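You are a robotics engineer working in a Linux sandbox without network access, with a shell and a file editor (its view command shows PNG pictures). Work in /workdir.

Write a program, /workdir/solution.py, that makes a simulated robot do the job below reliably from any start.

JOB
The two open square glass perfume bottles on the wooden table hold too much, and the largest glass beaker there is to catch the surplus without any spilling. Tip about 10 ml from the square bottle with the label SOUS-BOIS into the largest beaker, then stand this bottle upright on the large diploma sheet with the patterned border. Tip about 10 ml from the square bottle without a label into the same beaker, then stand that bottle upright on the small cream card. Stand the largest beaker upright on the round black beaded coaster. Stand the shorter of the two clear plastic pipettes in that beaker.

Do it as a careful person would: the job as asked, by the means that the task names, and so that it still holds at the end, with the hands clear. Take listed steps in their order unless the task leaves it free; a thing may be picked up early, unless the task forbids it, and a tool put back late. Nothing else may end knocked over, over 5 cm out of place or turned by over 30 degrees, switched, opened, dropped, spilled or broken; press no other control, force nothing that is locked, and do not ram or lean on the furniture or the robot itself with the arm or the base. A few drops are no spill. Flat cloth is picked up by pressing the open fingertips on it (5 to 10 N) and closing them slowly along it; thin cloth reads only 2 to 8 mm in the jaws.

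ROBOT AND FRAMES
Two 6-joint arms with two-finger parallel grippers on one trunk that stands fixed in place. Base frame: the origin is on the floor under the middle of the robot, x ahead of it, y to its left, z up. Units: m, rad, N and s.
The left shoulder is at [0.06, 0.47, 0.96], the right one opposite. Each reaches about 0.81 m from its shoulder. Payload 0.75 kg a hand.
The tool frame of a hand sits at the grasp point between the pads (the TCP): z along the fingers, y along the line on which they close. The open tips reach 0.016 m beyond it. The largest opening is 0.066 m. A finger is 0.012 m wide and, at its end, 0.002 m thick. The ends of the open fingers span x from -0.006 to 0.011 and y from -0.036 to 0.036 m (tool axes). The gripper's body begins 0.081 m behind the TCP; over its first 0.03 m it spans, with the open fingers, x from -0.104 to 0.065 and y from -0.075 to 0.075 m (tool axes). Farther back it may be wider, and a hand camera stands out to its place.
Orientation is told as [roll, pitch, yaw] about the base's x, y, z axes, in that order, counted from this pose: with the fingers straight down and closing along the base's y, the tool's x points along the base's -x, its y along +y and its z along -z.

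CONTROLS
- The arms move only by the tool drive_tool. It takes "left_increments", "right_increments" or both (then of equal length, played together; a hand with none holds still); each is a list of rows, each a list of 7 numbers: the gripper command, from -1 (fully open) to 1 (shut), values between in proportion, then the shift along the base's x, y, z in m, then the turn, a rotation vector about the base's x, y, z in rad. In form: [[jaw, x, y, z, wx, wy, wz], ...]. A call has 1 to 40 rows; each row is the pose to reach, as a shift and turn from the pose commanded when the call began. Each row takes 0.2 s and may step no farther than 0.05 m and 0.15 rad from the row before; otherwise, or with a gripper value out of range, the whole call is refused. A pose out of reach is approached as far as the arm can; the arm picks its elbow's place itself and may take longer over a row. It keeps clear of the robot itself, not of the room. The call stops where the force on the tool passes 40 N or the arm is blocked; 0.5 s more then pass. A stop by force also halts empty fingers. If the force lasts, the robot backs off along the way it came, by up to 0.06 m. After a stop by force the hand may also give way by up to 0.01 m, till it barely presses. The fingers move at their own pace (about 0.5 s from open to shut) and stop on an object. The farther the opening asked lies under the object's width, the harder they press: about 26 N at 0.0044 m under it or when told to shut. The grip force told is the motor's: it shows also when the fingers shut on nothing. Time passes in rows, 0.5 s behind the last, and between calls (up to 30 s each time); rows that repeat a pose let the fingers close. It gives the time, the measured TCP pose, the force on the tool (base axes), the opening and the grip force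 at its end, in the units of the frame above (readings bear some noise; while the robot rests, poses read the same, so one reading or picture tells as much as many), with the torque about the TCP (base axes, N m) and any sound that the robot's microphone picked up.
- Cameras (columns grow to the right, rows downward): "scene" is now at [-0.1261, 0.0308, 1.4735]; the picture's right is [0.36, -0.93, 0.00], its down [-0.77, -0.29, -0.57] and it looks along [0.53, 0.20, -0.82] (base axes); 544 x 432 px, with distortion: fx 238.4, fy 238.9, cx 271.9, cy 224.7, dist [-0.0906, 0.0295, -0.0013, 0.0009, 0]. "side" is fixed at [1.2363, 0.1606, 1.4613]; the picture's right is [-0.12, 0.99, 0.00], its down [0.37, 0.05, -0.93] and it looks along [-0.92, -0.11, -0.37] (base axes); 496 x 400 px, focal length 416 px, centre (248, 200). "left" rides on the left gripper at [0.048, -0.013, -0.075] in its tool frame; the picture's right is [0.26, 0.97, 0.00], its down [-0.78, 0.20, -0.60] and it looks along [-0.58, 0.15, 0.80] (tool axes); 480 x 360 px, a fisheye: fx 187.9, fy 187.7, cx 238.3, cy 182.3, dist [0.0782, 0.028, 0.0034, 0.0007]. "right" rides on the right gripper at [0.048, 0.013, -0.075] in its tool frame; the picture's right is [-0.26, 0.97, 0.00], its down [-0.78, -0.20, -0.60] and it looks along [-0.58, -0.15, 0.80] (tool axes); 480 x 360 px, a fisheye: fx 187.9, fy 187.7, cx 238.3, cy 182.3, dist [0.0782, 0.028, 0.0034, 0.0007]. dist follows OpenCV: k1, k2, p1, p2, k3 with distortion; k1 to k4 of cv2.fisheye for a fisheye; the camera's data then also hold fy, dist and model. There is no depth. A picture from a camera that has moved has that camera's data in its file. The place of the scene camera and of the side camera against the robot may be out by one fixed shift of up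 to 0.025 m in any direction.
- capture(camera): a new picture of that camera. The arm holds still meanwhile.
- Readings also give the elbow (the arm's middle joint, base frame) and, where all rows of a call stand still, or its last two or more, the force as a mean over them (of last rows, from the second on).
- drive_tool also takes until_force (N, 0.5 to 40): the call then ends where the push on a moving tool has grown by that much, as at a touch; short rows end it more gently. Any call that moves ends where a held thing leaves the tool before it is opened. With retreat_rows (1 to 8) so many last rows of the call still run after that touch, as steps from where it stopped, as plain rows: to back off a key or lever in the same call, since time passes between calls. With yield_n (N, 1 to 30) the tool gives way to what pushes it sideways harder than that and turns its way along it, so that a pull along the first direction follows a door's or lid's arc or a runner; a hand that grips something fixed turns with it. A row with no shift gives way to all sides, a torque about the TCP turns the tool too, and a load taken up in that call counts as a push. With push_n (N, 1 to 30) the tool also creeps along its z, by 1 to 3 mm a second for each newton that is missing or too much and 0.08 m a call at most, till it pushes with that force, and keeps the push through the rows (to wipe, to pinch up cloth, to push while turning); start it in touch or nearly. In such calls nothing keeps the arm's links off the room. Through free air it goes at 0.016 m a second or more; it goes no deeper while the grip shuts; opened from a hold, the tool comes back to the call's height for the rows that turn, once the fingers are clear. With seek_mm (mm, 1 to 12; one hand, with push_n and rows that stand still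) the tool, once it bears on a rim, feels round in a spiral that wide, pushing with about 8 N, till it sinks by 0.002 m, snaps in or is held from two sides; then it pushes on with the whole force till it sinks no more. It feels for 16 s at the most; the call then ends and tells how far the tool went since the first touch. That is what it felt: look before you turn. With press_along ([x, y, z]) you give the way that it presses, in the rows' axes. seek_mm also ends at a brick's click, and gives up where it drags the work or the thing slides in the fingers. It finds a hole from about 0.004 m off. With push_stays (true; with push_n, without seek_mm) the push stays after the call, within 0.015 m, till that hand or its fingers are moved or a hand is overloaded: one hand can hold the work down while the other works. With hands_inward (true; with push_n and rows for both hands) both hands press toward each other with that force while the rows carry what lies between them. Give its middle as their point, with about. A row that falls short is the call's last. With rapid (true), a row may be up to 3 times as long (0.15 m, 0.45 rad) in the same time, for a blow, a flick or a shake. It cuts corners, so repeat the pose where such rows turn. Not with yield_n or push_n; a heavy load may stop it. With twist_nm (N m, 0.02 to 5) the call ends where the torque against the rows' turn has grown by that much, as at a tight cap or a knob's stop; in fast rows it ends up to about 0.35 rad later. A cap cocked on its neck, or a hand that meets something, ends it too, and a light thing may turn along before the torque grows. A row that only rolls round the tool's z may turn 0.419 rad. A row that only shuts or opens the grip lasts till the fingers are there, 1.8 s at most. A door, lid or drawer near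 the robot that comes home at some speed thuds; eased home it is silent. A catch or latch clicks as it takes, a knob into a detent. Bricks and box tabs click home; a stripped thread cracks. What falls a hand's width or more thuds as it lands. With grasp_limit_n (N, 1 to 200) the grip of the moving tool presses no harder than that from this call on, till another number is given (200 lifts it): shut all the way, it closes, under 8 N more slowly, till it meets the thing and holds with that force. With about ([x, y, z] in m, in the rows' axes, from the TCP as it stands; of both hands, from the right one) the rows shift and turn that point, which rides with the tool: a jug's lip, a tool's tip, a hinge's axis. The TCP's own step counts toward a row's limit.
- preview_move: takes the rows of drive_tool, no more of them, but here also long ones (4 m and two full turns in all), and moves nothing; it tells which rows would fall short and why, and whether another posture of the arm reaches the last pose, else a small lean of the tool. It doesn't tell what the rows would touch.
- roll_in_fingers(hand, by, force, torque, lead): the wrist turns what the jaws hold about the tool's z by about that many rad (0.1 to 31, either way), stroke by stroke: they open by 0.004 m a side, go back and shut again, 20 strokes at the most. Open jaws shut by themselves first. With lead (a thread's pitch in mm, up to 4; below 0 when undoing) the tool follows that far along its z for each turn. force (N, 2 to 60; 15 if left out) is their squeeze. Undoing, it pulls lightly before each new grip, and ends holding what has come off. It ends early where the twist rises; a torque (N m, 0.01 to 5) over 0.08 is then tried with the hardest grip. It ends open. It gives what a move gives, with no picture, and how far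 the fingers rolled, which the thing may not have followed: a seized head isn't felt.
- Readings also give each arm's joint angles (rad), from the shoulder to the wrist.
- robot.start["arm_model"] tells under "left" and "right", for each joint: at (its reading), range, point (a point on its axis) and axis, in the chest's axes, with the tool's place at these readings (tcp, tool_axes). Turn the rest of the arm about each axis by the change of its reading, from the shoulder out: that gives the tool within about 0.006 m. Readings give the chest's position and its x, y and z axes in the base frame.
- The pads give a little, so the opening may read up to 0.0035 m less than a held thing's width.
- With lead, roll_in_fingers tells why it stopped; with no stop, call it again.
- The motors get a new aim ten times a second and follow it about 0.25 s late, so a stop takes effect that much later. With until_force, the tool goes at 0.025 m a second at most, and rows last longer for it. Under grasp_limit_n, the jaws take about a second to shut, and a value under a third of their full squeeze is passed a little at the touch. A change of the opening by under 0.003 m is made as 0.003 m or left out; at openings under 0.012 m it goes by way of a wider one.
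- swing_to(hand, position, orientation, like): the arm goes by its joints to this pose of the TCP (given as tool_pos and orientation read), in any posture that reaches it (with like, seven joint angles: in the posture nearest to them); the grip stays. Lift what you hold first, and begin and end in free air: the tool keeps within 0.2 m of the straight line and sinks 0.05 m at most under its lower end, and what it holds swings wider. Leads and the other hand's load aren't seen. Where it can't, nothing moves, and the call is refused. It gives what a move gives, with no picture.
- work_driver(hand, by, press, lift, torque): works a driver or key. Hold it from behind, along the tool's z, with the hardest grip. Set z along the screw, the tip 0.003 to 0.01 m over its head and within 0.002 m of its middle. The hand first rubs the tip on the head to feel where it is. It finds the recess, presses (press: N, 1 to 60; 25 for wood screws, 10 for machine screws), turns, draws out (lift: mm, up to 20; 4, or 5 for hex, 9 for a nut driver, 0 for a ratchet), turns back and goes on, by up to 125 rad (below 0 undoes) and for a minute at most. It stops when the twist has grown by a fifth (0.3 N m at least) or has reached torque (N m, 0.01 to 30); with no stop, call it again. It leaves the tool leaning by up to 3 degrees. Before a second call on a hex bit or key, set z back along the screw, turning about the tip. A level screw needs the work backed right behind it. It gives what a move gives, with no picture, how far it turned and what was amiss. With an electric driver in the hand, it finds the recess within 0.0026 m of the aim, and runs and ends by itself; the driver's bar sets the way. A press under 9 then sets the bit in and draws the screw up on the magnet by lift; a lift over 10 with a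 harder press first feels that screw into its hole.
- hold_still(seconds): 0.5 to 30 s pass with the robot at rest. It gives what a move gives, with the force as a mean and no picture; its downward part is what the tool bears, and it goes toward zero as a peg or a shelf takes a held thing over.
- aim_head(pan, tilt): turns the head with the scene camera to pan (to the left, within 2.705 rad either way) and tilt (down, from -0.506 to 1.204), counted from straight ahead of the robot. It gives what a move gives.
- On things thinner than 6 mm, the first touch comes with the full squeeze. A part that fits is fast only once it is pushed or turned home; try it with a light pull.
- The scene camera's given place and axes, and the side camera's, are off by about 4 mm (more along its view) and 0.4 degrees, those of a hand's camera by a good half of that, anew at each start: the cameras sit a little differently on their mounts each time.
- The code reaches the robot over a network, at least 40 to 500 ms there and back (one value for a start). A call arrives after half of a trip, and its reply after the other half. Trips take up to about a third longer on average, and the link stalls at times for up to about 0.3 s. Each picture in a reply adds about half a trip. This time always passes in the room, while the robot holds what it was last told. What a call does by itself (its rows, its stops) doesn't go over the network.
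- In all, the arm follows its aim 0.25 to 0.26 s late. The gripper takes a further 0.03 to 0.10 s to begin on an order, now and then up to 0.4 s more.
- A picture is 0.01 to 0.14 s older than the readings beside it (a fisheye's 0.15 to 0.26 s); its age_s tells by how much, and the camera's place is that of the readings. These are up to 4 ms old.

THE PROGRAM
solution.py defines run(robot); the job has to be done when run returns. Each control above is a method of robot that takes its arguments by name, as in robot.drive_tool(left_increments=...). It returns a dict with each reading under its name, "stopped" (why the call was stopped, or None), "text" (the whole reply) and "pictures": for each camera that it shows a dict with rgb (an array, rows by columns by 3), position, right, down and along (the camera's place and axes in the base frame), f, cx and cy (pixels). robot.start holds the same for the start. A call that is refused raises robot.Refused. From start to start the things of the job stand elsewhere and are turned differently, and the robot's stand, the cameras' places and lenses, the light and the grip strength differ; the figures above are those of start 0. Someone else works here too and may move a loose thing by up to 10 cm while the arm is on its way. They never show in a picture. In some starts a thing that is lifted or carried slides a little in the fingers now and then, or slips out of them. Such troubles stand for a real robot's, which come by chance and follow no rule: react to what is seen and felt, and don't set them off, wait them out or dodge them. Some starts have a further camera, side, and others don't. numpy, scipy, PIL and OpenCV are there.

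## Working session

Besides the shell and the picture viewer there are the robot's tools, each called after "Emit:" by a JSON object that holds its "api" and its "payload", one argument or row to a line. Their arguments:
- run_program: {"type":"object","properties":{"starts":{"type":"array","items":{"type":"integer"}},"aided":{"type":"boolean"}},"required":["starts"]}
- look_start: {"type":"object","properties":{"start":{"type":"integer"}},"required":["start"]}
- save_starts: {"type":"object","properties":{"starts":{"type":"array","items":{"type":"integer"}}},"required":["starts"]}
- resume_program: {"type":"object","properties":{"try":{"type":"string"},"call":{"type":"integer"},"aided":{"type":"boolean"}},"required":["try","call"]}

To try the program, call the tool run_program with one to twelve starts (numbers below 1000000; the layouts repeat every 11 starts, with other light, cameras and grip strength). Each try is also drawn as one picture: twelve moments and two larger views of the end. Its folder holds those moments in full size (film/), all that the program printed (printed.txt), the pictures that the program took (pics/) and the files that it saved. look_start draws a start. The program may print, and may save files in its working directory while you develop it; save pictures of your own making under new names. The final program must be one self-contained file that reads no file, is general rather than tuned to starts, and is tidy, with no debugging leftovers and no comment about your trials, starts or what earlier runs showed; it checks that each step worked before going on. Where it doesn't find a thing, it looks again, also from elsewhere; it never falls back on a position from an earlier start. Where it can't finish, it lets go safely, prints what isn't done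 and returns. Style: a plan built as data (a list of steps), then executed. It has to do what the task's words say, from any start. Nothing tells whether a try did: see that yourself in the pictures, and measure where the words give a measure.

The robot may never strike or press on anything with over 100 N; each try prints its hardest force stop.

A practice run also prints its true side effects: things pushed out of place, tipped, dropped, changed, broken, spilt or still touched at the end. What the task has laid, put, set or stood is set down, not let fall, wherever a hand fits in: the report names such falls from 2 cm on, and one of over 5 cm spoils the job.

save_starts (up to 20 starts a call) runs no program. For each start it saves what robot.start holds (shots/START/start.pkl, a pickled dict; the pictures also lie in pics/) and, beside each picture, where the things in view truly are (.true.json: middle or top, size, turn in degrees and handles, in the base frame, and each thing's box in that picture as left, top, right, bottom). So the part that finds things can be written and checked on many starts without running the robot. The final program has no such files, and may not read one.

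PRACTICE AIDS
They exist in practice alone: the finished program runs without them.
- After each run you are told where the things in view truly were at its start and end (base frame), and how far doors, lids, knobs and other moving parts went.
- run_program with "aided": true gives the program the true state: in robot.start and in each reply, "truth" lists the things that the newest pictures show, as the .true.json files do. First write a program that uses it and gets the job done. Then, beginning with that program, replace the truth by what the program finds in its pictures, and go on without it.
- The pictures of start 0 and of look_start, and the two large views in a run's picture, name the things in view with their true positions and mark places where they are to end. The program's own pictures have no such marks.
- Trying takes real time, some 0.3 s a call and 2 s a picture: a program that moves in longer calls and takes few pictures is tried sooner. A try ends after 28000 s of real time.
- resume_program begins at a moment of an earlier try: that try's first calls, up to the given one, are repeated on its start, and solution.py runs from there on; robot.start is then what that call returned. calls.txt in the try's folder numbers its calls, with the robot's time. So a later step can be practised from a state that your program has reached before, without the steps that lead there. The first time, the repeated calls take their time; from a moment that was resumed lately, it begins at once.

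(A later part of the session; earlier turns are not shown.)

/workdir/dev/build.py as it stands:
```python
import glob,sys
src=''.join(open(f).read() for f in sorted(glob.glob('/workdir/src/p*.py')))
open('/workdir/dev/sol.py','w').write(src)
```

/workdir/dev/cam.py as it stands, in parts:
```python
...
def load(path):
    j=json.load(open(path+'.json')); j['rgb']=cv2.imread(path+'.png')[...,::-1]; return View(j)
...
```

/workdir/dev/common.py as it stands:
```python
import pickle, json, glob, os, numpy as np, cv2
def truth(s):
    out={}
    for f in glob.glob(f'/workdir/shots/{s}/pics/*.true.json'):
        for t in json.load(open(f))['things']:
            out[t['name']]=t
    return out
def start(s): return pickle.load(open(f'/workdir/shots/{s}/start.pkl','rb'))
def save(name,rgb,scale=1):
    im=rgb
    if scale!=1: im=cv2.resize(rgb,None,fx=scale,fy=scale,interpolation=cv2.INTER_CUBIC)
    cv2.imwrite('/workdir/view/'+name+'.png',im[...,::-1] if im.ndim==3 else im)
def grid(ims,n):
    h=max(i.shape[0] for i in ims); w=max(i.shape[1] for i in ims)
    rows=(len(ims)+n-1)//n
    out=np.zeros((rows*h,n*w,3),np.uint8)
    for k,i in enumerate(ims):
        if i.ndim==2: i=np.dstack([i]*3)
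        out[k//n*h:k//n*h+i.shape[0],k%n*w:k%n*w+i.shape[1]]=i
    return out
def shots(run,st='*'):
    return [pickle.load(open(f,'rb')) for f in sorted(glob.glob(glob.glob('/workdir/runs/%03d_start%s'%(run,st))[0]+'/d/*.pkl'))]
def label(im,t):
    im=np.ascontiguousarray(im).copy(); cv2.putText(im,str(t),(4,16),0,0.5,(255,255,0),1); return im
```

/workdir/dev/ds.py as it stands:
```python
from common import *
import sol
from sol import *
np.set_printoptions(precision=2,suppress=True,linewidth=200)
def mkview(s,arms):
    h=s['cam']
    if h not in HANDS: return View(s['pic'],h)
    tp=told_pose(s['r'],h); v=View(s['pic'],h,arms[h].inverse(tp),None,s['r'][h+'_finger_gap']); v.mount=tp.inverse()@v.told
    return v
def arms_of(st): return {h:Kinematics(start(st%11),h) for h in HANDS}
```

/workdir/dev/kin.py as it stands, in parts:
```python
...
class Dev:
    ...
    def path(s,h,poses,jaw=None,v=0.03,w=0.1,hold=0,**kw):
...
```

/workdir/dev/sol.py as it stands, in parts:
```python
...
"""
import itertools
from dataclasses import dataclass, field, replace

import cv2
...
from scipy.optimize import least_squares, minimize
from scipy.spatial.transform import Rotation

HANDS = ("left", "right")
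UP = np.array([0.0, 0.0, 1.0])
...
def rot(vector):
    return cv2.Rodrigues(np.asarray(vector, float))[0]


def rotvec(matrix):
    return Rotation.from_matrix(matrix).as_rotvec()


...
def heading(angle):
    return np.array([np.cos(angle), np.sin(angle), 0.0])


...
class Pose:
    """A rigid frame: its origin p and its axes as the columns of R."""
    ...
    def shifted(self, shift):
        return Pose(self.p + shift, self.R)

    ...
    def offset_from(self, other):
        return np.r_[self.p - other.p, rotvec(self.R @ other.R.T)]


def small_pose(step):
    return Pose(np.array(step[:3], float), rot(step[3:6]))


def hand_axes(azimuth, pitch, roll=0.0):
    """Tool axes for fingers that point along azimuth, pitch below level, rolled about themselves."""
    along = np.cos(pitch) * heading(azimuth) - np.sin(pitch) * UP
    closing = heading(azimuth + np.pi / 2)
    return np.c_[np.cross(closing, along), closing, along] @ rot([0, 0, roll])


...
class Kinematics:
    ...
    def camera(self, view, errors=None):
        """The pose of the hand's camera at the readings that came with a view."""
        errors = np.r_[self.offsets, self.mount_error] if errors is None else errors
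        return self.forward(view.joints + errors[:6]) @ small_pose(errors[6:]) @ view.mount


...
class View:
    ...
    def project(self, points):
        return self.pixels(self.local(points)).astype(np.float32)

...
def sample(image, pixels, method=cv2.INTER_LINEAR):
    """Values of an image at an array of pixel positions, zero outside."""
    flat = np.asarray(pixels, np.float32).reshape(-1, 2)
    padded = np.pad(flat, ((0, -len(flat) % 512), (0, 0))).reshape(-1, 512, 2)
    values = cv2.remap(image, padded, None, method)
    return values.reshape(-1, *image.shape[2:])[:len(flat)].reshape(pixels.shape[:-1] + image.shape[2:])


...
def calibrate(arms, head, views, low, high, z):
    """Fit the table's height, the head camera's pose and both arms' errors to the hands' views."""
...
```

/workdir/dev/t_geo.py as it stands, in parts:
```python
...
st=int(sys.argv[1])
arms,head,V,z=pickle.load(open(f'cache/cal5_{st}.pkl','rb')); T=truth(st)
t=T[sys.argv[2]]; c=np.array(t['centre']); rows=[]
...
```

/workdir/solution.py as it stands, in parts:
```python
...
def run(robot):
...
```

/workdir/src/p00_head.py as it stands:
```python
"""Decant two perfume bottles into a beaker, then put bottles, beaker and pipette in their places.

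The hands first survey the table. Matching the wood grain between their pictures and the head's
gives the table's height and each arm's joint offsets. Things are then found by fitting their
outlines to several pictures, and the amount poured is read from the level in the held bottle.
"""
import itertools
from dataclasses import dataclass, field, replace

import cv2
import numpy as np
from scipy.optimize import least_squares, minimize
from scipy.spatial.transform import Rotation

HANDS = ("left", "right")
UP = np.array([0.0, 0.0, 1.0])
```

View /workdir/view/a.png

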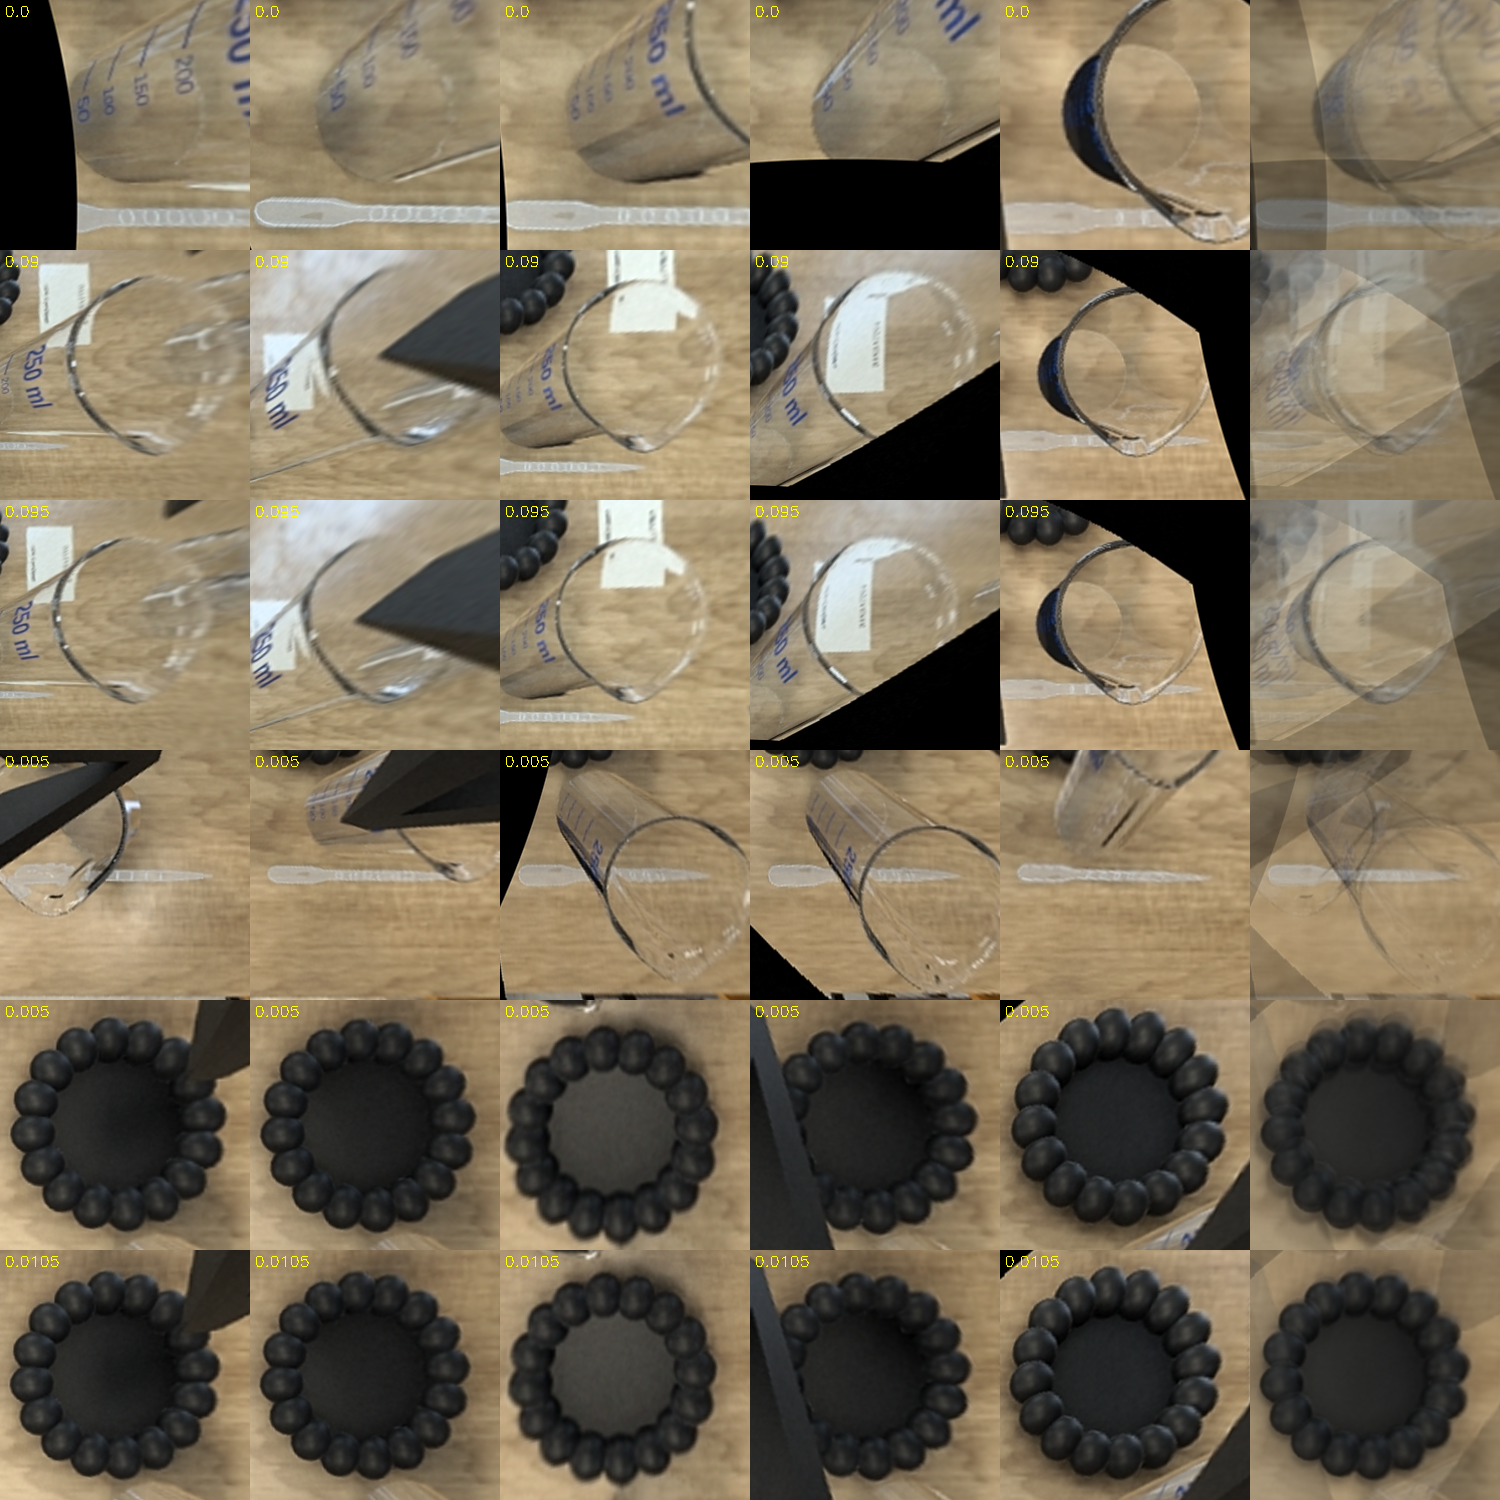

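```bash
cd /workdir/dev; export OMP_NUM_THREADS=1; cat > t_mod2.py <<'E'
from ds import *
for st in (0,1,6,8):
    arms,head,V,z=pickle.load(open(f'cache/cal5_{st}.pkl','rb'))
    for h in HANDS:
        a=arms[h]; W=[v for v in V if v.camera==h and np.abs(v.pose.offset_from(a.camera(v))).max()>1e-6]
        def res(x,mode):
            out=[]
            for v in W:
                P=a.camera(v,x[:12])
                if mode>=1: P=P.shifted(x[12:15])
                if mode>=2:
                    R=rot([x[15],x[16],0]); P=Pose(a.shoulder+R@(P.p-a.shoulder),R@P.R)
                out.append(v.pose.offset_from(P)/np.repeat([0.0005,0.0015],3))
            return np.r_[np.ravel(out),x/np.r_[0.025,0.02,0.02,0.05,0.05,0.05,[0.003]*3,[0.005]*3,[0.01]*3,0.01,0.01]]
        for mode in (0,1,2):
            r=least_squares(res,np.zeros(17),args=(mode,),loss='soft_l1',f_scale=2)
            print(st,h,len(W),mode,'%.0f'%r.cost,(r.x*1000).round(1),(r.fun[:-17].reshape(-1,6).std(0)*np.repeat([.5,1.5],3)))
E
python t_mod2.py
```

```text
0 left 19 0 43 [-18.9   1.2  -0.1  83.9   5.1 -47.4  -0.4   2.7   0.   -4.5   1.2  -0.4   0.    0.    0.    0.    0. ] [0.36 0.43 0.44 1.63 1.32 1.09]
0 left 19 1 36 [-17.2  -0.5   0.6  83.3   5.7 -45.8  -0.4   2.8  -0.5  -4.6   1.   -0.4   0.4  -0.9  -0.8   0.    0. ] [0.29 0.35 0.41 1.59 1.08 1.16]
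0 left 19 2 28 [-17.4  -3.4  -1.1  83.6   5.5 -45.8  -0.5   2.7  -0.4  -4.8   1.1  -0.4  -0.2  -0.6  -0.6   2.    4.5] [0.29 0.33 0.42 1.05 0.89 1.12]
0 right 19 0 59 [ 10.7   5.3 -10.9   1.1 -25.9  10.5  -2.5   2.9   4.2  -1.3  -2.7   0.1   0.    0.    0.    0.    0. ] [0.44 0.41 0.44 1.3  1.25 2.35]
0 right 19 1 37 [ 10.8   0.4  -1.5   1.  -29.8  10.8  -2.4   2.9   4.7  -1.3  -2.8   0.1   0.6   0.9   1.3   0.    0. ] [0.36 0.27 0.35 1.39 1.36 1.74]
0 right 19 2 35 [ 10.6  -2.7  -2.1  -0.3 -30.1  10.2  -2.4   2.9   4.5  -1.1  -2.8   0.1   0.1   1.1   1.5  -2.3   3.7] [0.39 0.26 0.37 1.14 1.25 1.68]
1 left 19 0 50 [ 31.9  -3.1  -2.9 -62.3  32.6  21.3  -1.1   0.5   2.3  -1.   -4.5   0.2   0.    0.    0.    0.    0. ] [0.68 0.48 0.32 1.3  1.18 1.01]
1 left 19 1 33 [ 29.    0.2  -6.5 -61.   32.6  18.5  -1.    0.3   2.6  -1.1  -4.    0.2   0.3   1.9   0.3   0.    0. ] [0.33 0.45 0.35 1.41 1.1  0.79]
1 left 19 2 21 [ 29.6   7.1  -6.1 -60.   32.9  19.4  -1.1   0.3   2.5  -1.   -4.    0.2  -0.    1.2   0.2  -6.9  -3.6] [0.32 0.3  0.29 0.98 0.81 0.76]
1 right 19 0 22 [ 20.5   0.4  -0.8 -31.7 -15.1 -19.5  -1.1  -0.3   1.1  -5.3   1.   -0.2   0.    0.    0.    0.    0. ] [0.3  0.36 0.33 0.69 0.93 0.63]
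1 right 19 1 18 [ 21.6   1.3  -2.4 -32.  -14.5 -18.4  -1.2  -0.3   1.3  -5.2   0.9  -0.2   0.1  -0.7  -0.1   0.    0. ] [0.24 0.36 0.31 0.66 0.84 0.62]
1 right 19 2 17 [ 22.    1.4  -1.5 -31.3 -14.4 -17.8  -1.1  -0.3   1.3  -5.2   0.8  -0.2   0.6  -0.8  -0.2   0.1  -1.7] [0.24 0.34 0.27 0.74 0.76 0.63]
6 left 19 0 79 [ 16.1  -3.   -0.9 -37.   46.  -20.8  -1.3   3.9  -0.7   1.6  -6.5  -0.2   0.    0.    0.    0.    0. ] [0.67 0.4  0.58 2.26 1.49 2.07]
6 left 19 1 54 [ 10.3  -3.3  -2.5 -34.8  47.7 -25.9  -1.3   3.7  -0.7   1.1  -6.2  -0.3   2.3   1.6  -0.8   0.    0. ] [0.44 0.29 0.59 1.87 1.44 1.62]
6 left 19 2 48 [ 10.5  -5.   -4.3 -31.9  47.3 -24.8  -1.3   3.7  -0.8   1.   -6.4  -0.2   1.    1.3  -0.4   0.9   5.2] [0.45 0.28 0.53 1.69 1.35 1.56]
6 right 19 0 47 [ -9.3  -4.4   8.9  27.8  31.9 -75.9   1.9   0.5  -3.4  -0.5   3.   -0.6   0.    0.    0.    0.    0. ] [0.49 0.42 0.59 1.02 1.33 1.4 ]
6 right 19 1 45 [ -9.4  -1.5   6.3  27.9  31.6 -76.1   1.8   0.4  -3.   -0.5   3.   -0.6  -0.9  -0.6   0.6   0.    0. ] [0.48 0.45 0.53 1.02 1.34 1.39]
6 right 19 2 39 [ -9.2  -0.7   7.   30.9  32.  -75.2   1.7   0.5  -2.9  -0.9   3.1  -0.6   0.1  -1.4   0.5  -1.7  -3.6] [0.44 0.44 0.39 0.73 1.44 1.46]
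8 left 19 0 117 [-18.4  -1.9  -1.7   2.5 -17.6  74.   -0.6  -3.5  -0.5   2.2  -5.3   0.6   0.    0.    0.    0.    0. ] [0.47 1.04 0.68 2.19 1.66 3.38]
8 left 19 1 108 [-18.8  -0.9   0.5   2.6 -20.5  73.4  -0.6  -3.6   0.2   2.2  -5.4   0.6  -0.3   0.8   1.7   0.    0. ] [0.45 1.01 0.65 2.22 1.75 3.11]
8 left 19 2 101 [-19.1  -2.2  -1.3   6.7 -20.   74.   -0.7  -3.6   0.2   2.   -5.6   0.6  -1.6   0.4   1.6  -0.4   5.2] [0.43 1.   0.57 2.35 1.74 2.89]
8 right 19 0 107 [ -1.6  -1.5   3.6 -39.7  54.4   8.9  -2.1   0.2  -4.6  -1.2  -2.1   0.1   0.    0.    0.    0.    0. ] [0.59 0.84 0.84 2.21 2.03 2.63]
8 right 19 1 92 [ -4.8   2.4   1.3 -38.8  52.9   6.4  -2.1   0.   -4.   -1.4  -2.4   0.1  -2.2  -0.2   1.6   0.    0. ] [0.62 0.68 0.92 2.03 1.73 2.47]
8 right 19 2 85 [ -4.6   3.1   1.1 -34.8  52.9   7.6  -2.2   0.   -3.9  -1.5  -2.5   0.1  -0.9  -1.1   1.7  -2.2  -4. ] [0.56 0.68 0.77 1.99 1.87 2.46]
```

```bash
cd /workdir/dev; export OMP_NUM_THREADS=1; cat > t_lab.py <<'E'
from ds import *
rows=[]
for st,off in ((0,[0,0.006,0]),(1,[0,0,0]),(6,[-0.006,0,0])):
  arms,head,V,z=pickle.load(open(f'cache/cal5_{st}.pkl','rb')); T=truth(st)
  for n in ('Sous-Bois perfume bottle','unlabelled perfume bottle'):
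    t=T[n]; c=np.array(t['centre'])+off; R=rot(np.radians(t['yaw'])*UP)
    for sg in (1,-1):
        def vis(v):
            p=v.project(c); return 20<p[1]<(140 if not 190<p[0]<290 else 250) and np.hypot(p[0]-240,p[1]-180)<220
        W=sorted([v for v in V if vis(v)],key=lambda v:-sg*(R[:,1]@(v.pose.p-c))/np.linalg.norm(v.pose.p-c)**2)[:4]
        a=np.arange(-0.045,0.045,0.0005); u,w=np.meshgrid(-sg*a,-a)
        P=np.stack([u,0*u+sg*0.017,w],-1)@R.T+c
        rows+=[label(sample(v.rgb,v.project(P),cv2.INTER_CUBIC),f'{st} {n[0]} {sg}') for v in W]
save('a',grid(rows,8))
E
python t_lab.py
```

```text
(no output)
```

View /workdir/view/a.png

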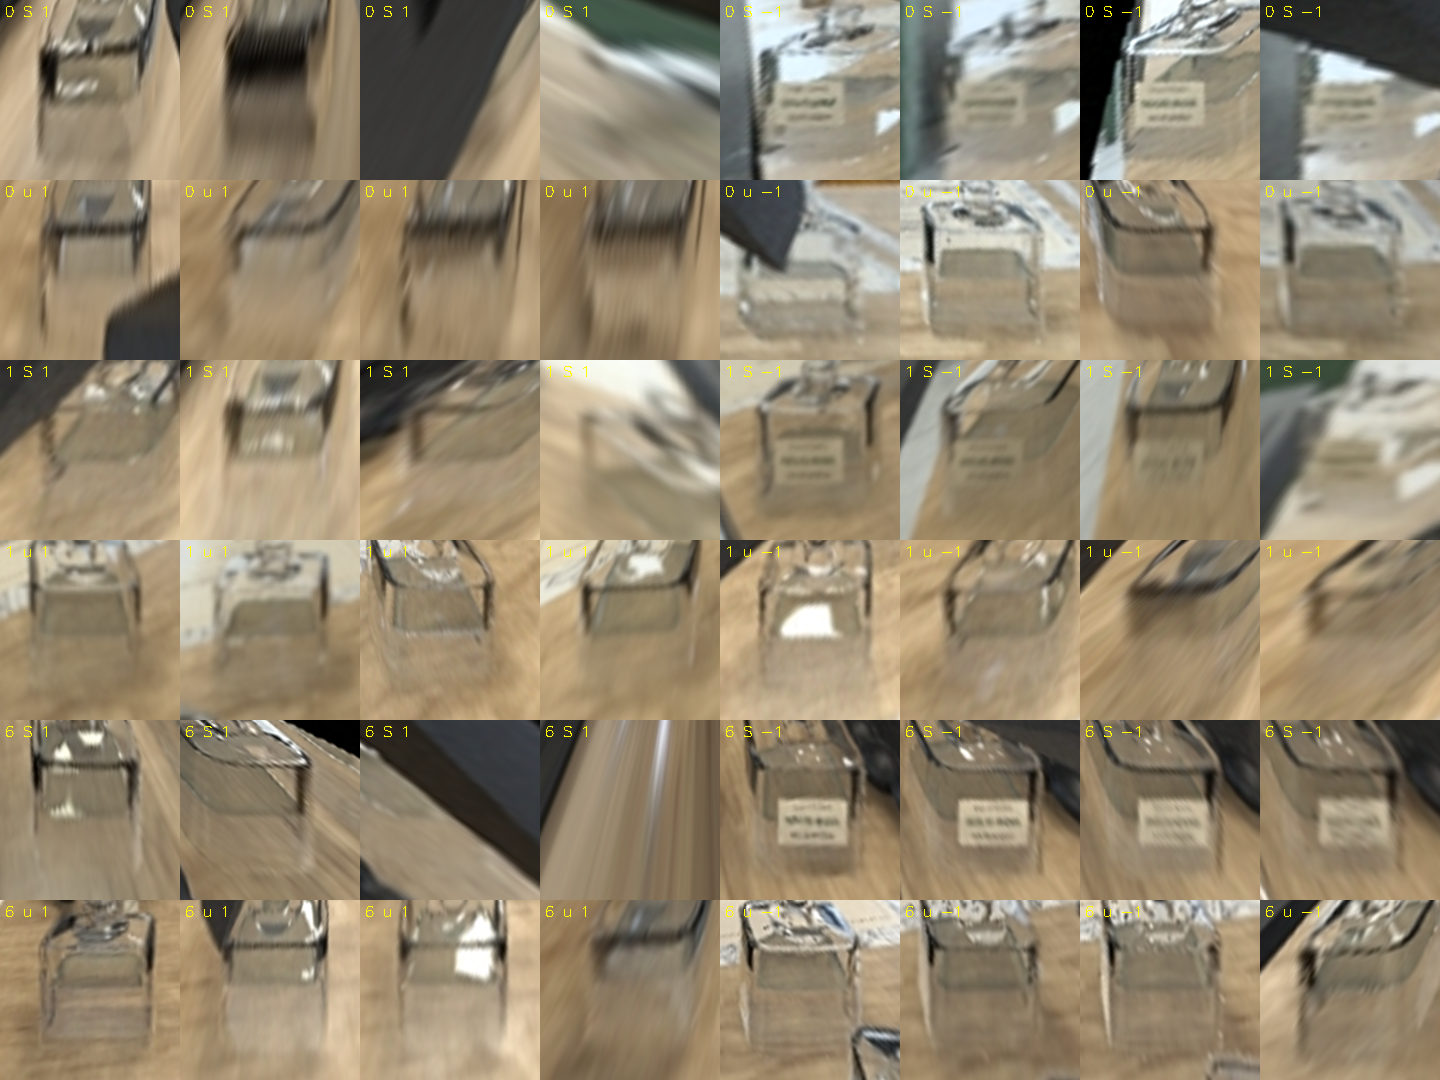

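```bash
cd /workdir/dev; export OMP_NUM_THREADS=1 OPENBLAS_NUM_THREADS=1; cat > t_prof.py <<'E'
from ds import *
import cProfile,pstats
st=6
S=shots(5,st); T=truth(st); c=np.array(T['scent test card']['centre']); lo,hi=c[:2]+[-0.22,-0.25],c[:2]+[0.25,0.52]
arms=arms_of(st); head=mkview(S[0],arms); V=[mkview(S[2+19*k+i],arms) for k in (0,1) for i in [0,2,4,6,13,17]]
cProfile.run('calibrate(arms,head,V,lo,hi,0.95)','/tmp/p')
pstats.Stats('/tmp/p').sort_stats('tottime').print_stats(14)
E
python t_prof.py | tail -24; nproc; uptime
```

```text
Fri Dec 25 09:45:19 2026    /tmp/p

         1350471 function calls in 53.446 seconds

   Ordered by: internal time
   List reduced from 189 to 14 due to restriction <14>

   ncalls  tottime  percall  cumtime  percall filename:lineno(function)
    17080   31.619    0.002   31.619    0.002 {matchTemplate}
       12    5.021    0.418    9.836    0.820 /workdir/dev/sol.py:251(search_turn)
      318    2.051    0.006    2.051    0.006 {GaussianBlur}
     8509    2.044    0.000    2.044    0.000 /workdir/dev/sol.py:201(hit_level)
    19212    2.013    0.000    2.013    0.000 {method 'reduce' of 'numpy.ufunc' objects}
       48    1.689    0.035   39.637    0.826 /workdir/dev/sol.py:233(correlate)
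    18009    1.010    0.000    1.010    0.000 {Rodrigues}
       63    0.899    0.014    0.994    0.016 /workdir/dev/sol.py:157(pixels)
      126    0.756    0.006    0.756    0.006 {remap}
       36    0.669    0.019   39.568    1.099 /workdir/dev/sol.py:265(matches)
       63    0.530    0.008    7.235    0.115 /workdir/dev/sol.py:221(grain)
       63    0.428    0.007    1.314    0.021 /workdir/dev/sol.py:182(footprint)
      123    0.421    0.003    0.424    0.003 /workdir/dev/sol.py:175(local)
     2700    0.255    0.000    1.088    0.000 /workdir/dev/sol.py:106(chain)


1
 09:45:19 up  1:14,  0 users,  load average: 0.68, 0.75, 1.11
```

```bash
cd /workdir; python - <<'E'
import re
s=open('src/p10_geom.py').read()
s=s.replace('''def rotvec(matrix):''','''def about_y(angle):
    c, s = math.cos(angle), math.sin(angle)
    return np.array([[c, 0, s], [0, 1, 0], [-s, 0, c]])


def about_z(angle):
    c, s = math.cos(angle), math.sin(angle)
    return np.array([[c, -s, 0], [s, c, 0], [0, 0, 1]])


def rotvec(matrix):''')
s=s[:s.index('def hand_axes')]+'''def hand_axes(azimuth, pitch):
    """Tool axes for fingers that point along azimuth, pitch below level, and close sideways."""
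    return about_z(azimuth) @ about_y(pitch + np.pi / 2)
'''
open('src/p10_geom.py','w').write(s)
s=open('src/p00_head.py').read().replace('import itertools\n','import itertools\nimport math\n').replace('from scipy.spatial','from scipy.signal import fftconvolve\nfrom scipy.spatial')
open('src/p00_head.py','w').write(s)
E
cat > src/p20_arm.py <<'E'


# ---------------------------------------------------------------- arms

class Kinematics:
    """A six-joint arm with a spherical wrist, with the offsets of its joints and of its camera."""

    def __init__(self, start, side):
        model = start["arm_model"][side]
        self.used = [i for i, axis in enumerate(model["axis"]) if np.any(axis)]
        point, axis, at = (np.array(model[key], float)[self.used] for key in ("point", "axis", "at"))
        upper, fore, tool = point[2] - point[1], point[4] - point[2], np.array(model["tcp"]) - point[4]
        self.shoulder = point[1] + start["chest position"]
        self.upper, self.fore, self.tool = (float(np.linalg.norm(link)) for link in (upper, fore, tool))
        self.sign = np.sign([axis[0] @ UP, 1, 1, axis[3] @ fore, 1, axis[5] @ tool])
        self.crook = np.arctan2(upper @ heading(self.sign[0] * at[0]), upper[2]) - at[1]
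        self.low, self.high = np.sort(np.array(model["range"])[self.used] * self.sign[:, None]).T
        self.mount = self.forward(at * self.sign).inverse() @ picture_pose(start["pictures"][side])
        self.offsets, self.mount_error = np.zeros(6), np.zeros(6)

    def chain(self, q):
        """The elbow's place and the tool's pose at the joint angles q."""
        waist = about_z(q[0])
        elbow = self.shoulder + self.upper * waist @ about_y(q[1] + self.crook)[:, 2]
        forearm = waist @ about_y(q[1] + q[2])
        axes = forearm @ about_z(q[3]) @ about_y(q[4]) @ about_z(q[5])
        return elbow, Pose(elbow + self.fore * forearm[:, 2] + self.tool * axes[:, 2], axes)

    def forward(self, q):
        return self.chain(q)[1]

    def inverse(self, pose):
        """The joint angles with the elbow up and the wrist bent forward, or None out of reach."""
        x, y, z = pose.p - self.tool * pose.R[:, 2] - self.shoulder
        cosine = (x * x + y * y + z * z - self.upper ** 2 - self.fore ** 2) / (2 * self.upper * self.fore)
        if abs(cosine) >= 1:
            return None
        bend, waist = math.acos(cosine), math.atan2(y, x)
        lean = (math.atan2(math.hypot(x, y), z)
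                - math.atan2(self.fore * math.sin(bend), self.upper + self.fore * cosine))
        m = (about_z(waist) @ about_y(lean + bend)).T @ pose.R
        return np.array([waist, lean - self.crook, bend + self.crook, math.atan2(m[1, 2], m[0, 2]),
                         math.atan2(math.hypot(m[0, 2], m[1, 2]), m[2, 2]), math.atan2(m[2, 1], -m[2, 0])])

    def comfort(self, q):
        """How far, in rad, the joints are from their ends, a straight elbow and a straight wrist."""
        return min((q - self.low).min(), (self.high - q).min(), q[2] - self.crook - 0.3, q[4] - 0.15,
                   2.1 - abs(q[3]))

    def lens(self, error=None):
        """The camera's true pose on the tool."""
        return small_pose(self.mount_error if error is None else error) @ self.mount

    def camera(self, readings, errors=None):
        """The camera's true pose at these joint readings."""
        errors = np.r_[self.offsets, self.mount_error] if errors is None else errors
        return self.forward(readings + errors[:6]) @ self.lens(errors[6:])


def picture_pose(picture):
    u, _, vt = np.linalg.svd(np.c_[picture["right"], picture["down"], picture["along"]])
    return Pose(np.array(picture["position"], float), u @ vt)
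E
cat > src/p50_hand.py <<'E'


# ---------------------------------------------------------------- moving a hand

class Trouble(Exception):
    """A step didn't work out."""


class Hand:
    """One arm and its gripper. Commands lead the soft joints by their sag and their friction."""
    FRICTION = np.array([0.004, 0.015, 0.009, 0.006, 0.006, 0.005])
    WIDEST = 0.066

    def __init__(self, robot, side):
        self.robot, self.side, self.arm = robot, side, Kinematics(robot.start, side)
        self.read(robot.start)
        self.aim = self.home = self.readings
        self.sag, self.way = np.zeros(6), np.zeros(6)
        self.opening, self.load, self.hold = self.WIDEST, None, None

    def read(self, reply):
        self.readings = np.array(reply[self.side + "_joint angles"])[self.arm.used] * self.arm.sign
        self.gap = reply[self.side + "_finger_gap"]

    @property
    def joints(self):
        return self.readings + self.arm.offsets

    @property
    def pose(self):
        return self.arm.forward(self.joints)

    def rows_between(self, a, b):
        """The number of the longest rows allowed that lead from one posture to another."""
        step = self.arm.forward(b).offset_from(self.arm.forward(a))
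        return max(np.linalg.norm(step[:3]) / 0.047, np.linalg.norm(step[3:]) / 0.14)

    def send(self, aims, **options):
        rows = [self.aim]
        for aim in aims:
            rows += list(np.linspace(rows[-1], aim, int(self.rows_between(rows[-1], aim)) + 2)[1:])
        jaw = 1 - 2 * self.opening / self.WIDEST
        for first in range(1, len(rows), 40):
            origin, part = self.arm.forward(self.aim), rows[first:first + 40]
            increments = [[jaw, *map(float, self.arm.forward(q).offset_from(origin))] for q in part]
            reply = self.robot.drive_tool(**{self.side + "_increments": increments}, **options)
            self.read(reply)
            self.aim = part[-1]
            if reply["stopped"]:
                self.aim, self.sag, self.way = self.readings, np.zeros(6), np.zeros(6)
                raise Trouble(f"the {self.side} arm stopped: {reply['stopped']}")

    def follow(self, postures, pace=0.6, touching=False):
        """Glide through these postures, at most at this share of the full speed."""
        postures = np.array([self.joints, *postures])
        length = np.cumsum([0] + [self.rows_between(a, b) + 1e-6 for a, b in zip(postures, postures[1:])])
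        share = np.linspace(0, 1, int(1.5 * length[-1] / pace) + 3)[1:]
        way_points = np.transpose([np.interp(share ** 2 * (3 - 2 * share) * length[-1], length, joint)
                                   for joint in postures.T])
        aims = []
        for before, q in zip([postures[0], *way_points], way_points):
            self.way = np.clip(self.way + (q - before) / 0.0015, -1, 1)
            aims.append(q - self.arm.offsets - self.sag + self.FRICTION * self.way)
        self.send(aims + aims[-1:])
        if not touching:
            self.sag = self.readings - self.aim + self.FRICTION * self.way

    def settle(self, posture, tolerance=0.0015):
        """Correct what is left of the error at a posture; says whether it came within tolerance."""
        for _ in range(6):
            error = self.pose.offset_from(self.arm.forward(posture))
            if np.linalg.norm(error * [1, 1, 1, 0.1, 0.1, 0.1]) < tolerance:
                return True
            self.follow([posture], 0.3)
        return False

    def grip(self, opening, **options):
        self.opening = opening
        self.send([self.aim] * 4, **options)
E
cat > dev/exp1.py <<'E'
from sol import *
import pickle,os
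np.set_printoptions(precision=1,suppress=True,linewidth=200)
def run(robot):
    H={s:Hand(robot,s) for s in HANDS}; rng=np.random.default_rng(1); os.makedirs('d',exist_ok=True)
    log=open('log.txt','w')
    def seg(a,b): return list(np.linspace(a,b,12)[1:])
    def go(h,P,n=0,pace=0.6):
        q=h.arm.inverse(P); h.follow(seg(h.joints,q),pace)
        for k in range(n+1):
            print(h.side,k,(h.pose.offset_from(P)*1000),(h.joints-q)*1000,'sag',h.sag*1000,h.way,file=log)
            if k<n: h.follow([q],0.3)
    h=H['right']
    for i in range(7):
        while 1:
            b=rng.uniform(-0.3,0.5); r=rng.uniform(0.35,0.7)
            P=Pose(h.arm.shoulder+r*heading(b)+[0,0,0.12],hand_axes(b+rng.uniform(-1,1),rng.uniform(0.7,1.4)))
            q=h.arm.inverse(P); q2=h.arm.inverse(P.shifted(0.06*UP))
            if q is not None and q2 is not None and h.arm.comfort(q)>0.1 and h.arm.comfort(q2)>0.1 and P.p[0]<0.55 and P.p[1]<-0.25: break
        print('--',P.p*1000,file=log)
        go(h,P.shifted(-0.06*P.R[:,2]),2); go(h,P,3,0.25); go(h,P.shifted(0.06*UP),1,0.25)
    n=0
    def cap(c):
        nonlocal n
        pic=robot.capture(camera=c)['pictures'][c]
        pickle.dump(dict(pic=pic,cam=c,q={s:H[s].readings for s in HANDS}),open('d/%03d.pkl'%n,'wb')); n+=1
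    go(H['left'],Pose(np.array([0.33,0.10,1.25]),hand_axes(-1.35,0.35)))
    for az in (np.pi/2-np.pi/2,np.pi/2,np.pi-0.4,-np.pi/2+0.5):
        go(h,Pose(np.array([0.36,-0.17,1.13]),hand_axes(az,np.pi/2))); cap('left')
    h.grip(0.0); cap('left'); cap('right'); h.grip(0.034); cap('right');  h.grip(0.066); cap('right')
E
cd dev; python build.py; cat > ../solution.py <<'E'
import sys; sys.path.insert(0,'/workdir/dev')
from exp1 import run
E
python -c "
from common import *
from sol import *
s=start(0)
for h in HANDS:
    a=Kinematics(s,h); print(a.mount, a.low,a.high,a.crook); print(hand_axes(0,np.pi/2).round(2))
    for az in (0,np.pi/2,np.pi-0.4,-np.pi/2+0.5): 
        q=a.inverse(Pose(np.array([0.36,-0.17,1.13]),hand_axes(az,np.pi/2))); print(q, q is not None and a.comfort(q))
    q=a.inverse(Pose(np.array([0.33,0.10,1.25]),hand_axes(-1.35,0.35))); print(q)
"
```

```text
Pose(p=array([ 0.04786195, -0.01273436, -0.0744595 ]), R=array([[ 2.56765721e-01, -7.74032167e-01, -5.78744822e-01],
       [ 9.66473657e-01,  2.05525375e-01,  1.53909031e-01],
       [-1.83794102e-04, -5.98860188e-01,  8.00853570e-01]])) [-3.05433 -1.81514  0.03491 -3.05433 -1.8326  -3.05433] [3.05433 1.22173 3.10669 3.05433 2.19911 3.05433] 0.19590558305933067
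[[-1.  0.  0.]
 [ 0.  1.  0.]
 [-0.  0. -1.]]
None False
None False
None False
None False
[-0.68443572 -0.19532774  1.58979414 -0.89276216  0.84025403  0.95483114]
Pose(p=array([ 0.04642247,  0.01157921, -0.0743876 ]), R=array([[-0.25673191, -0.77404267, -0.57874577],
       [ 0.966482  , -0.20631181, -0.15280047],
       [-0.00112801, -0.59857612,  0.80106514]])) [-3.05433 -1.81514  0.03491 -3.05433 -1.8326  -3.05433] [3.05433 1.22173 3.10669 3.05433 2.19911 3.05433] 0.19595528518255761
[[-1.  0.  0.]
 [ 0.  1.  0.]
 [-0.  0. -1.]]
[ 7.85231525e-01  2.83024072e-01  9.53618998e-01 -9.16505151e-17
  1.90494958e+00  7.85231525e-01] 0.2941604157902762
[ 7.85231525e-01  2.83024072e-01  9.53618998e-01  9.16810653e-17
  1.90494958e+00 -7.85564802e-01] 0.2941604157902762
[ 7.85231525e-01  2.83024072e-01  9.53618998e-01  1.20118003e-16
  1.90494958e+00 -1.95636113e+00] 0.29416041579027596
[ 7.85231525e-01  2.83024072e-01  9.53618998e-01 -1.24397302e-16
  1.90494958e+00  1.85602785e+00] 0.29416041579027574
None
```

```bash
cd /workdir; python - <<'E'
s=open('src/p20_arm.py').read()
s=s.replace('''        self.used = [i for''','''        used = [i for''').replace('[self.used]','[used]')
s=s.replace('self.sign = np.sign','sign = np.sign').replace('self.sign','sign')
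s=s.replace('self.mount = self.forward(at * sign).inverse()','self.mount = told_pose(start, side).inverse()')
s+='''

def told_pose(reply, side):
    axes = Rotation.from_euler("xyz", reply[side + "_orientation"]).as_matrix() @ hand_axes(0, np.pi / 2)
    return Pose(np.array(reply[side + "_tool_pos"], float), axes)
'''
open('src/p20_arm.py','w').write(s)
s=open('src/p50_hand.py').read()
s=s.replace('np.array(reply[self.side + "_joint angles"])[self.arm.used] * self.arm.sign','self.arm.inverse(told_pose(reply, self.side))')
open('src/p50_hand.py','w').write(s)
E
cd dev; python build.py; python -c "
from common import *
from sol import *
s=start(0)
for h in HANDS:
    a=Kinematics(s,h); print(a.mount.p, a.upper,a.fore,a.tool, a.inverse(told_pose(s,h)))
"
```

```text
[ 0.04804834 -0.01275602 -0.07449115] 0.3058809899290899 0.3000375309857085 0.19980530523487106 [-1.63904542e-03 -3.35317083e-01  1.58398869e+00  2.08651046e-03
  1.89992761e+00 -2.96455835e-03]
[ 0.04634863  0.01169198 -0.07426919] 0.30583793093728584 0.29997421555860426 0.19980305302972726 [-4.06311676e-04 -3.37547144e-01  1.58426195e+00 -1.27137202e-05
  1.89987783e+00 -2.41039034e-03]
```

Emit:
{"api": "run_program", "payload": {
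  "starts": [0],
  "aided": true
}}

```text
start 0: the program ran to its end; ended at 178 s after 80 calls; force stops 0; side effects: none; picture: runs/006_start0/film.png
truly, at the start (base frame, m): Sous-Bois perfume bottle middle [0.328, 0.284, 0.975], turned -48.0 degrees; large glass beaker middle [0.427, 0.05, 0.988], turned -90.0 degrees; diploma card middle [0.407, 0.462, 0.94], turned -178.0 degrees; unlabelled perfume bottle middle [0.416, 0.338, 0.975], turned 0.0 degrees; scent test card middle [0.52, 0.16, 0.94], turned -90.0 degrees; beaded black coaster middle [0.394, 0.17, 0.951], turned -176.0 degrees; short plastic pipette middle [0.442, 0.001, 0.945], turned -90.0 degrees; perfume bottle cap middle [0.35, 0.6, 0.952], turned -90.0 degrees; long plastic pipette middle [0.525, 0.546, 0.947], turned -177.0 degrees; small glass funnel middle [0.606, 0.417, 0.985], turned -90.0 degrees; long glass funnel middle [0.675, 0.413, 1.045], turned -90.0 degrees
truly, at the end (base frame, m): Sous-Bois perfume bottle middle [0.328, 0.284, 0.975], turned -48.0 degrees; large glass beaker middle [0.427, 0.05, 0.988], turned -90.0 degrees; diploma card middle [0.407, 0.462, 0.94], turned -178.0 degrees; unlabelled perfume bottle middle [0.416, 0.338, 0.975], turned 0.0 degrees; scent test card middle [0.52, 0.16, 0.94], turned -90.0 degrees; beaded black coaster middle [0.394, 0.17, 0.951], turned -176.0 degrees; short plastic pipette middle [0.442, 0.001, 0.945], turned -90.0 degrees; long glass funnel middle [0.665, 0.099, 1.043], turned -90.0 degrees; small glass funnel middle [0.675, 0.161, 0.985], turned -90.0 degrees
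truly, parts that move: gift box flap turns from 0 (shut) to 150 (open) degrees: -0 at the start, -0 to -0 on the way, -0 at the end
```

```bash
cd /workdir/dev; cut -c1-125 ../runs/006_start0/log.txt | head -44; python -c "
from common import *
S=shots(6,0); save('a',grid([s['pic']['rgb'] for s in S],4),1)"
```

```text
-- [ 416.  -419.9 1080. ]
right 0 [ 1.  -0.5 -4.8  9.  13.  -5.7] [-5.3  7.9  7.8  7.4 -2.2  0.7] sag [-5.3  7.9  7.8  7.4 -2.2  0.7] [-1.  1.  1.  1. 
right 1 [-0.5 -0.1  1.3 -7.6 -3.2  8. ] [ 2.1 -1.5 -3.7 -4.9  3.5 -6.3] sag [-3.3  6.5  4.1  2.5  1.3 -5.6] [ 1.  -1.  -1.  -
right 2 [ 0.4  1.4 -0.2  9.1 -1.8 -2.4] [-0.2 -0.7  3.6  8.3 -4.8  2.1] sag [-3.4  5.7  7.7 10.8 -3.5 -3.5] [-0.4 -0.   1.   
right 0 [-0.6 -0.9 -0.9 -4.1 -0.5 -0.6] [-0.5 -2.4  4.6 -3.8 -2.7 -0.7] sag [-3.9  3.3 12.3  7.  -6.2 -4.2] [ 1.  1.  1. -1. 
right 1 [-0.1  2.3  0.   6.1  2.2 -1.4] [ 4.9  0.4  0.2  3.5 -0.4  6.8] sag [ 1.   3.8 12.5 10.5 -6.6  2.7] [ 1.   1.  -1.   
right 2 [-0.4 -2.7  0.9 -7.1  3.5  7.4] [ -7.    2.   -7.1  -3.   12.5 -11.7] sag [-6.   5.8  5.4  7.5  5.9 -9. ] [-1.   0.7 
right 3 [ 1.2  1.6 -1.1  9.1 -1.8 -2.4] [ 0.8  2.5  3.6  9.1 -8.2  0.3] sag [-5.2  8.2  9.  16.6 -2.3 -8.7] [ 1.  -0.6  1.   
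right 0 [-0.9 -1.4  0.2 -7.4 -0.5  1. ] [-0.6 -2.8  0.7 -6.5  2.2 -2.3] sag [ -5.8   5.4   9.7  10.1  -0.  -11. ] [ 0.4  1.  
right 1 [ 0.9  0.5  0.8  0.9  3.3 -8.3] [ 3.6  3.6 -6.8 -4.2  2.6 13.6] sag [-2.1  9.   2.9  5.9  2.6  2.6] [ 0.8  1.  -1.   
-- [ 541.9 -564.1 1080. ]
right 0 [  1.2   1.3  -0.7 -16.7  -1.6   4.9] [  9.1   2.    5.4 -19.6  -5.1   7.1] sag [  7.   11.    8.3 -13.7  -2.6   9.7]
right 1 [-1.2 -0.9 -2.6  4.7 12.5 -0.6] [-4.6  2.1  1.   8.7  6.  -8.3] sag [ 2.4 13.1  9.2 -5.   3.5  1.4] [-1.  -0.3 -1.   
right 2 [  2.1   1.2   1.7  -1.4 -11.1   0.6] [ 3.5  1.6 -3.9 -5.  -6.1  7.3] sag [ 5.9 14.7  5.3 -9.9 -2.6  8.7] [ 1. -1. -1
right 0 [-2.2 -1.  -1.1 -1.3  3.  -5.7] [-0.8 -3.9  8.3 -3.9  1.4  5.7] sag [  5.1  10.8  13.6 -13.8  -1.3  14.4] [-1.   1.  
right 1 [ 0.7  0.2  0.5  6.1 -1.6  5.3] [-3.1 -0.1 -2.8 10.4 -3.2 -9.5] sag [ 2.  10.7 10.8 -3.5 -4.4  4.8] [-0.5  1.  -1.   
right 2 [ -0.5  -0.8  -0.6 -10.7   2.4  -3.8] [  3.    1.    3.2 -14.4   2.2   8.4] sag [  4.9  11.6  14.  -17.9  -2.3  13.2]
right 3 [0.5 1.4 0.3 9.6 1.9 3.3] [-1.   1.5 -6.4 13.7  3.6 -8.8] sag [ 3.9 13.1  7.6 -4.2  1.3  4.4] [-1.   0.4 -1.   1.  -0
right 0 [-1.1 -0.8  0.6 -0.3  1.9 -0.4] [-1.9 -2.3  0.5  1.   2.5 -3.3] sag [ 2.  10.8  8.1 -3.1  3.9  1.1] [-0.3  1.  -1.   
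right 1 [ 2.3  1.7  1.7 -2.1 -7.5 -3. ] [  5.8   5.5 -10.1  -6.5   1.3   9.3] sag [ 7.8 16.3 -2.  -9.6  5.2 10.5] [ 1.   1.  
-- [ 488.  -337.4 1080. ]
right 0 [-0.5 -0.1  0.6 11.4 -0.6 10.4] [ -6.1  -4.6   4.8  13.7  -4.2 -12.5] sag [ 1.7 11.7  2.9  4.1  1.  -2.1] [ 1.  1. -1
right 1 [ 0.3 -1.1  0.4 -5.9 -4.4 -7. ] [ 1.2 -1.7  1.3 -8.4 -2.   5.7] sag [ 2.8 10.   4.1 -4.3 -1.   3.6] [ 1.  1. -1. -1. 
right 2 [ 0.2  0.9 -0.3  0.7  4.7  7.7] [ 0.2  5.  -6.6  3.4  5.8 -6.5] sag [ 3.1 15.1 -2.5 -0.9  4.8 -2.9] [ 0.2  1.  -1.   
right 0 [ 0.5 -1.7 -3.6 -2.2  0.7 -2. ] [ -3.1  -0.4  12.4  -1.7 -10.7  -1.2] sag [-0.1 14.7  9.9 -2.6 -5.9 -4.1] [-0.5 -1.  
right 1 [-1.1  0.6 -0.2 -2.5  1.7 -4. ] [ 3.5 -1.4  2.4 -3.2  1.5  7.3] sag [ 3.5 13.3 12.3 -5.8 -4.5  3.2] [ 1.  -0.8 -1.   
right 2 [ 0.1  0.   1.7  9.3 -0.2  3. ] [-4.4 -1.1 -3.9 10.   1.9 -6.4] sag [-1.  12.2  8.4  4.2 -2.5 -3.2] [-1.   0.2 -1.   
right 3 [ 0.4  0.  -0.3 -5.4 -6.4 -5. ] [ 3.6 -1.9  4.2 -8.5 -6.7  7.9] sag [ 2.6 10.3 12.7 -4.4 -9.2  4.6] [ 1.   0.9  1.  -
right 0 [0.3 0.1 1.3 8.2 3.6 1. ] [ -4.2   4.4 -11.1   9.8   7.7  -2. ] sag [-1.6 14.6  1.6  5.4 -1.5  2.6] [-1.  1. -1.  1. 
right 1 [ 0.6  0.3 -3.4 -9.8 -1.4  3.5] [  4.7  -0.7  12.8  -9.9 -10.6  -1.9] sag [  3.1  14.   14.4  -4.5 -12.1   0.7] [ 1. 
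-- [ 411.2 -498.4 1080. ]
right 0 [ -2.6  -0.2   6.5   6.4 -12.1   1.8] [ -8.9 -10.6  -9.4  11.6  10.5  -7.4] sag [-5.8  3.4  5.1  7.  -1.6 -6.7] [-1. 
right 1 [ 1.  -0.5 -1.2 -1.2  5.7 -6.7] [ 2.2  5.7 -2.4 -5.1  1.   8.6] sag [-3.6  9.   2.7  1.9 -0.6  1.9] [ 1.  1.  1. -1. 
right 2 [ 0.2  0.9 -0.5  5.6 -4.   6.1] [-2.3 -1.6  4.5  9.  -4.7 -7.9] sag [-6.   7.4  7.1 10.9 -5.3 -6. ] [-0.5 -1.   1.   
right 0 [-1.1  0.4  0.2 -8.6  0.1 -0.9] [  6.7  -4.7   3.4 -11.2  -0.9   8. ] sag [ 0.8  2.7 10.5 -0.3 -6.2  2. ] [ 1.  1.  1
right 1 [ 1.2 -0.2  0.7  7.  -1.7 -0.2] [-4.6  3.5 -4.9  8.7  1.4 -4.5] sag [-3.9  6.2  5.6  8.4 -4.8 -2.6] [-1.   1.  -1.   
right 2 [-0.4 -0.2 -0.8 -9.   2.   1.1] [  5.   -0.9   2.6 -10.5  -1.6   3.9] sag [ 1.1  5.3  8.2 -2.1 -6.4  1.3] [ 1. -1.  1
right 3 [-0.5  0.4  0.4  7.7 -0.5  2.2] [-4.4 -1.3  0.5 10.   2.4 -6.6] sag [-3.2  4.   8.7  7.8 -3.9 -5.3] [-1.  -0.4 -0.7  
right 0 [ 0.2 -0.4 -0.3 -4.2  6.1 -5.7] [ 3.5  3.7 -4.2 -8.   4.9  8.8] sag [ 0.2  7.6  4.5 -0.2  1.   3.5] [ 1.  1. -1. -1. 
right 1 [ 0.6  0.7  0.2  4.2 -6.4  6.4] [-2.  -1.6  2.7  7.9 -5.7 -8.1] sag [-1.8  6.   7.1  7.8 -4.7 -4.6] [-1. -1.  1.  1. 
-- [ 478.4 -308.4 1080. ]
right 0 [  0.    0.6  -1.5 -19.7  -0.8  -7.6] [ 11.3   7.2  -2.3 -22.3   8.6  13.3] sag [  9.5  13.2   4.8 -14.5   3.9   8.7]
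right 1 [ 1.6  1.6 -0.6 12.8 -1.3  5.9] [ -4.6   1.4   0.1  12.9 -10.9  -5.6] sag [ 4.8 14.5  4.9 -1.6 -7.   3.1] [-1.  -1.  
right 2 [ -1.6  -1.7  -0.5 -11.9   5.7  -4.6] [ 2.6 -0.2  1.1 -8.9 11.2  2.6] sag [  7.4  14.4   6.  -10.5   4.2   5.7] [ 1. 
```

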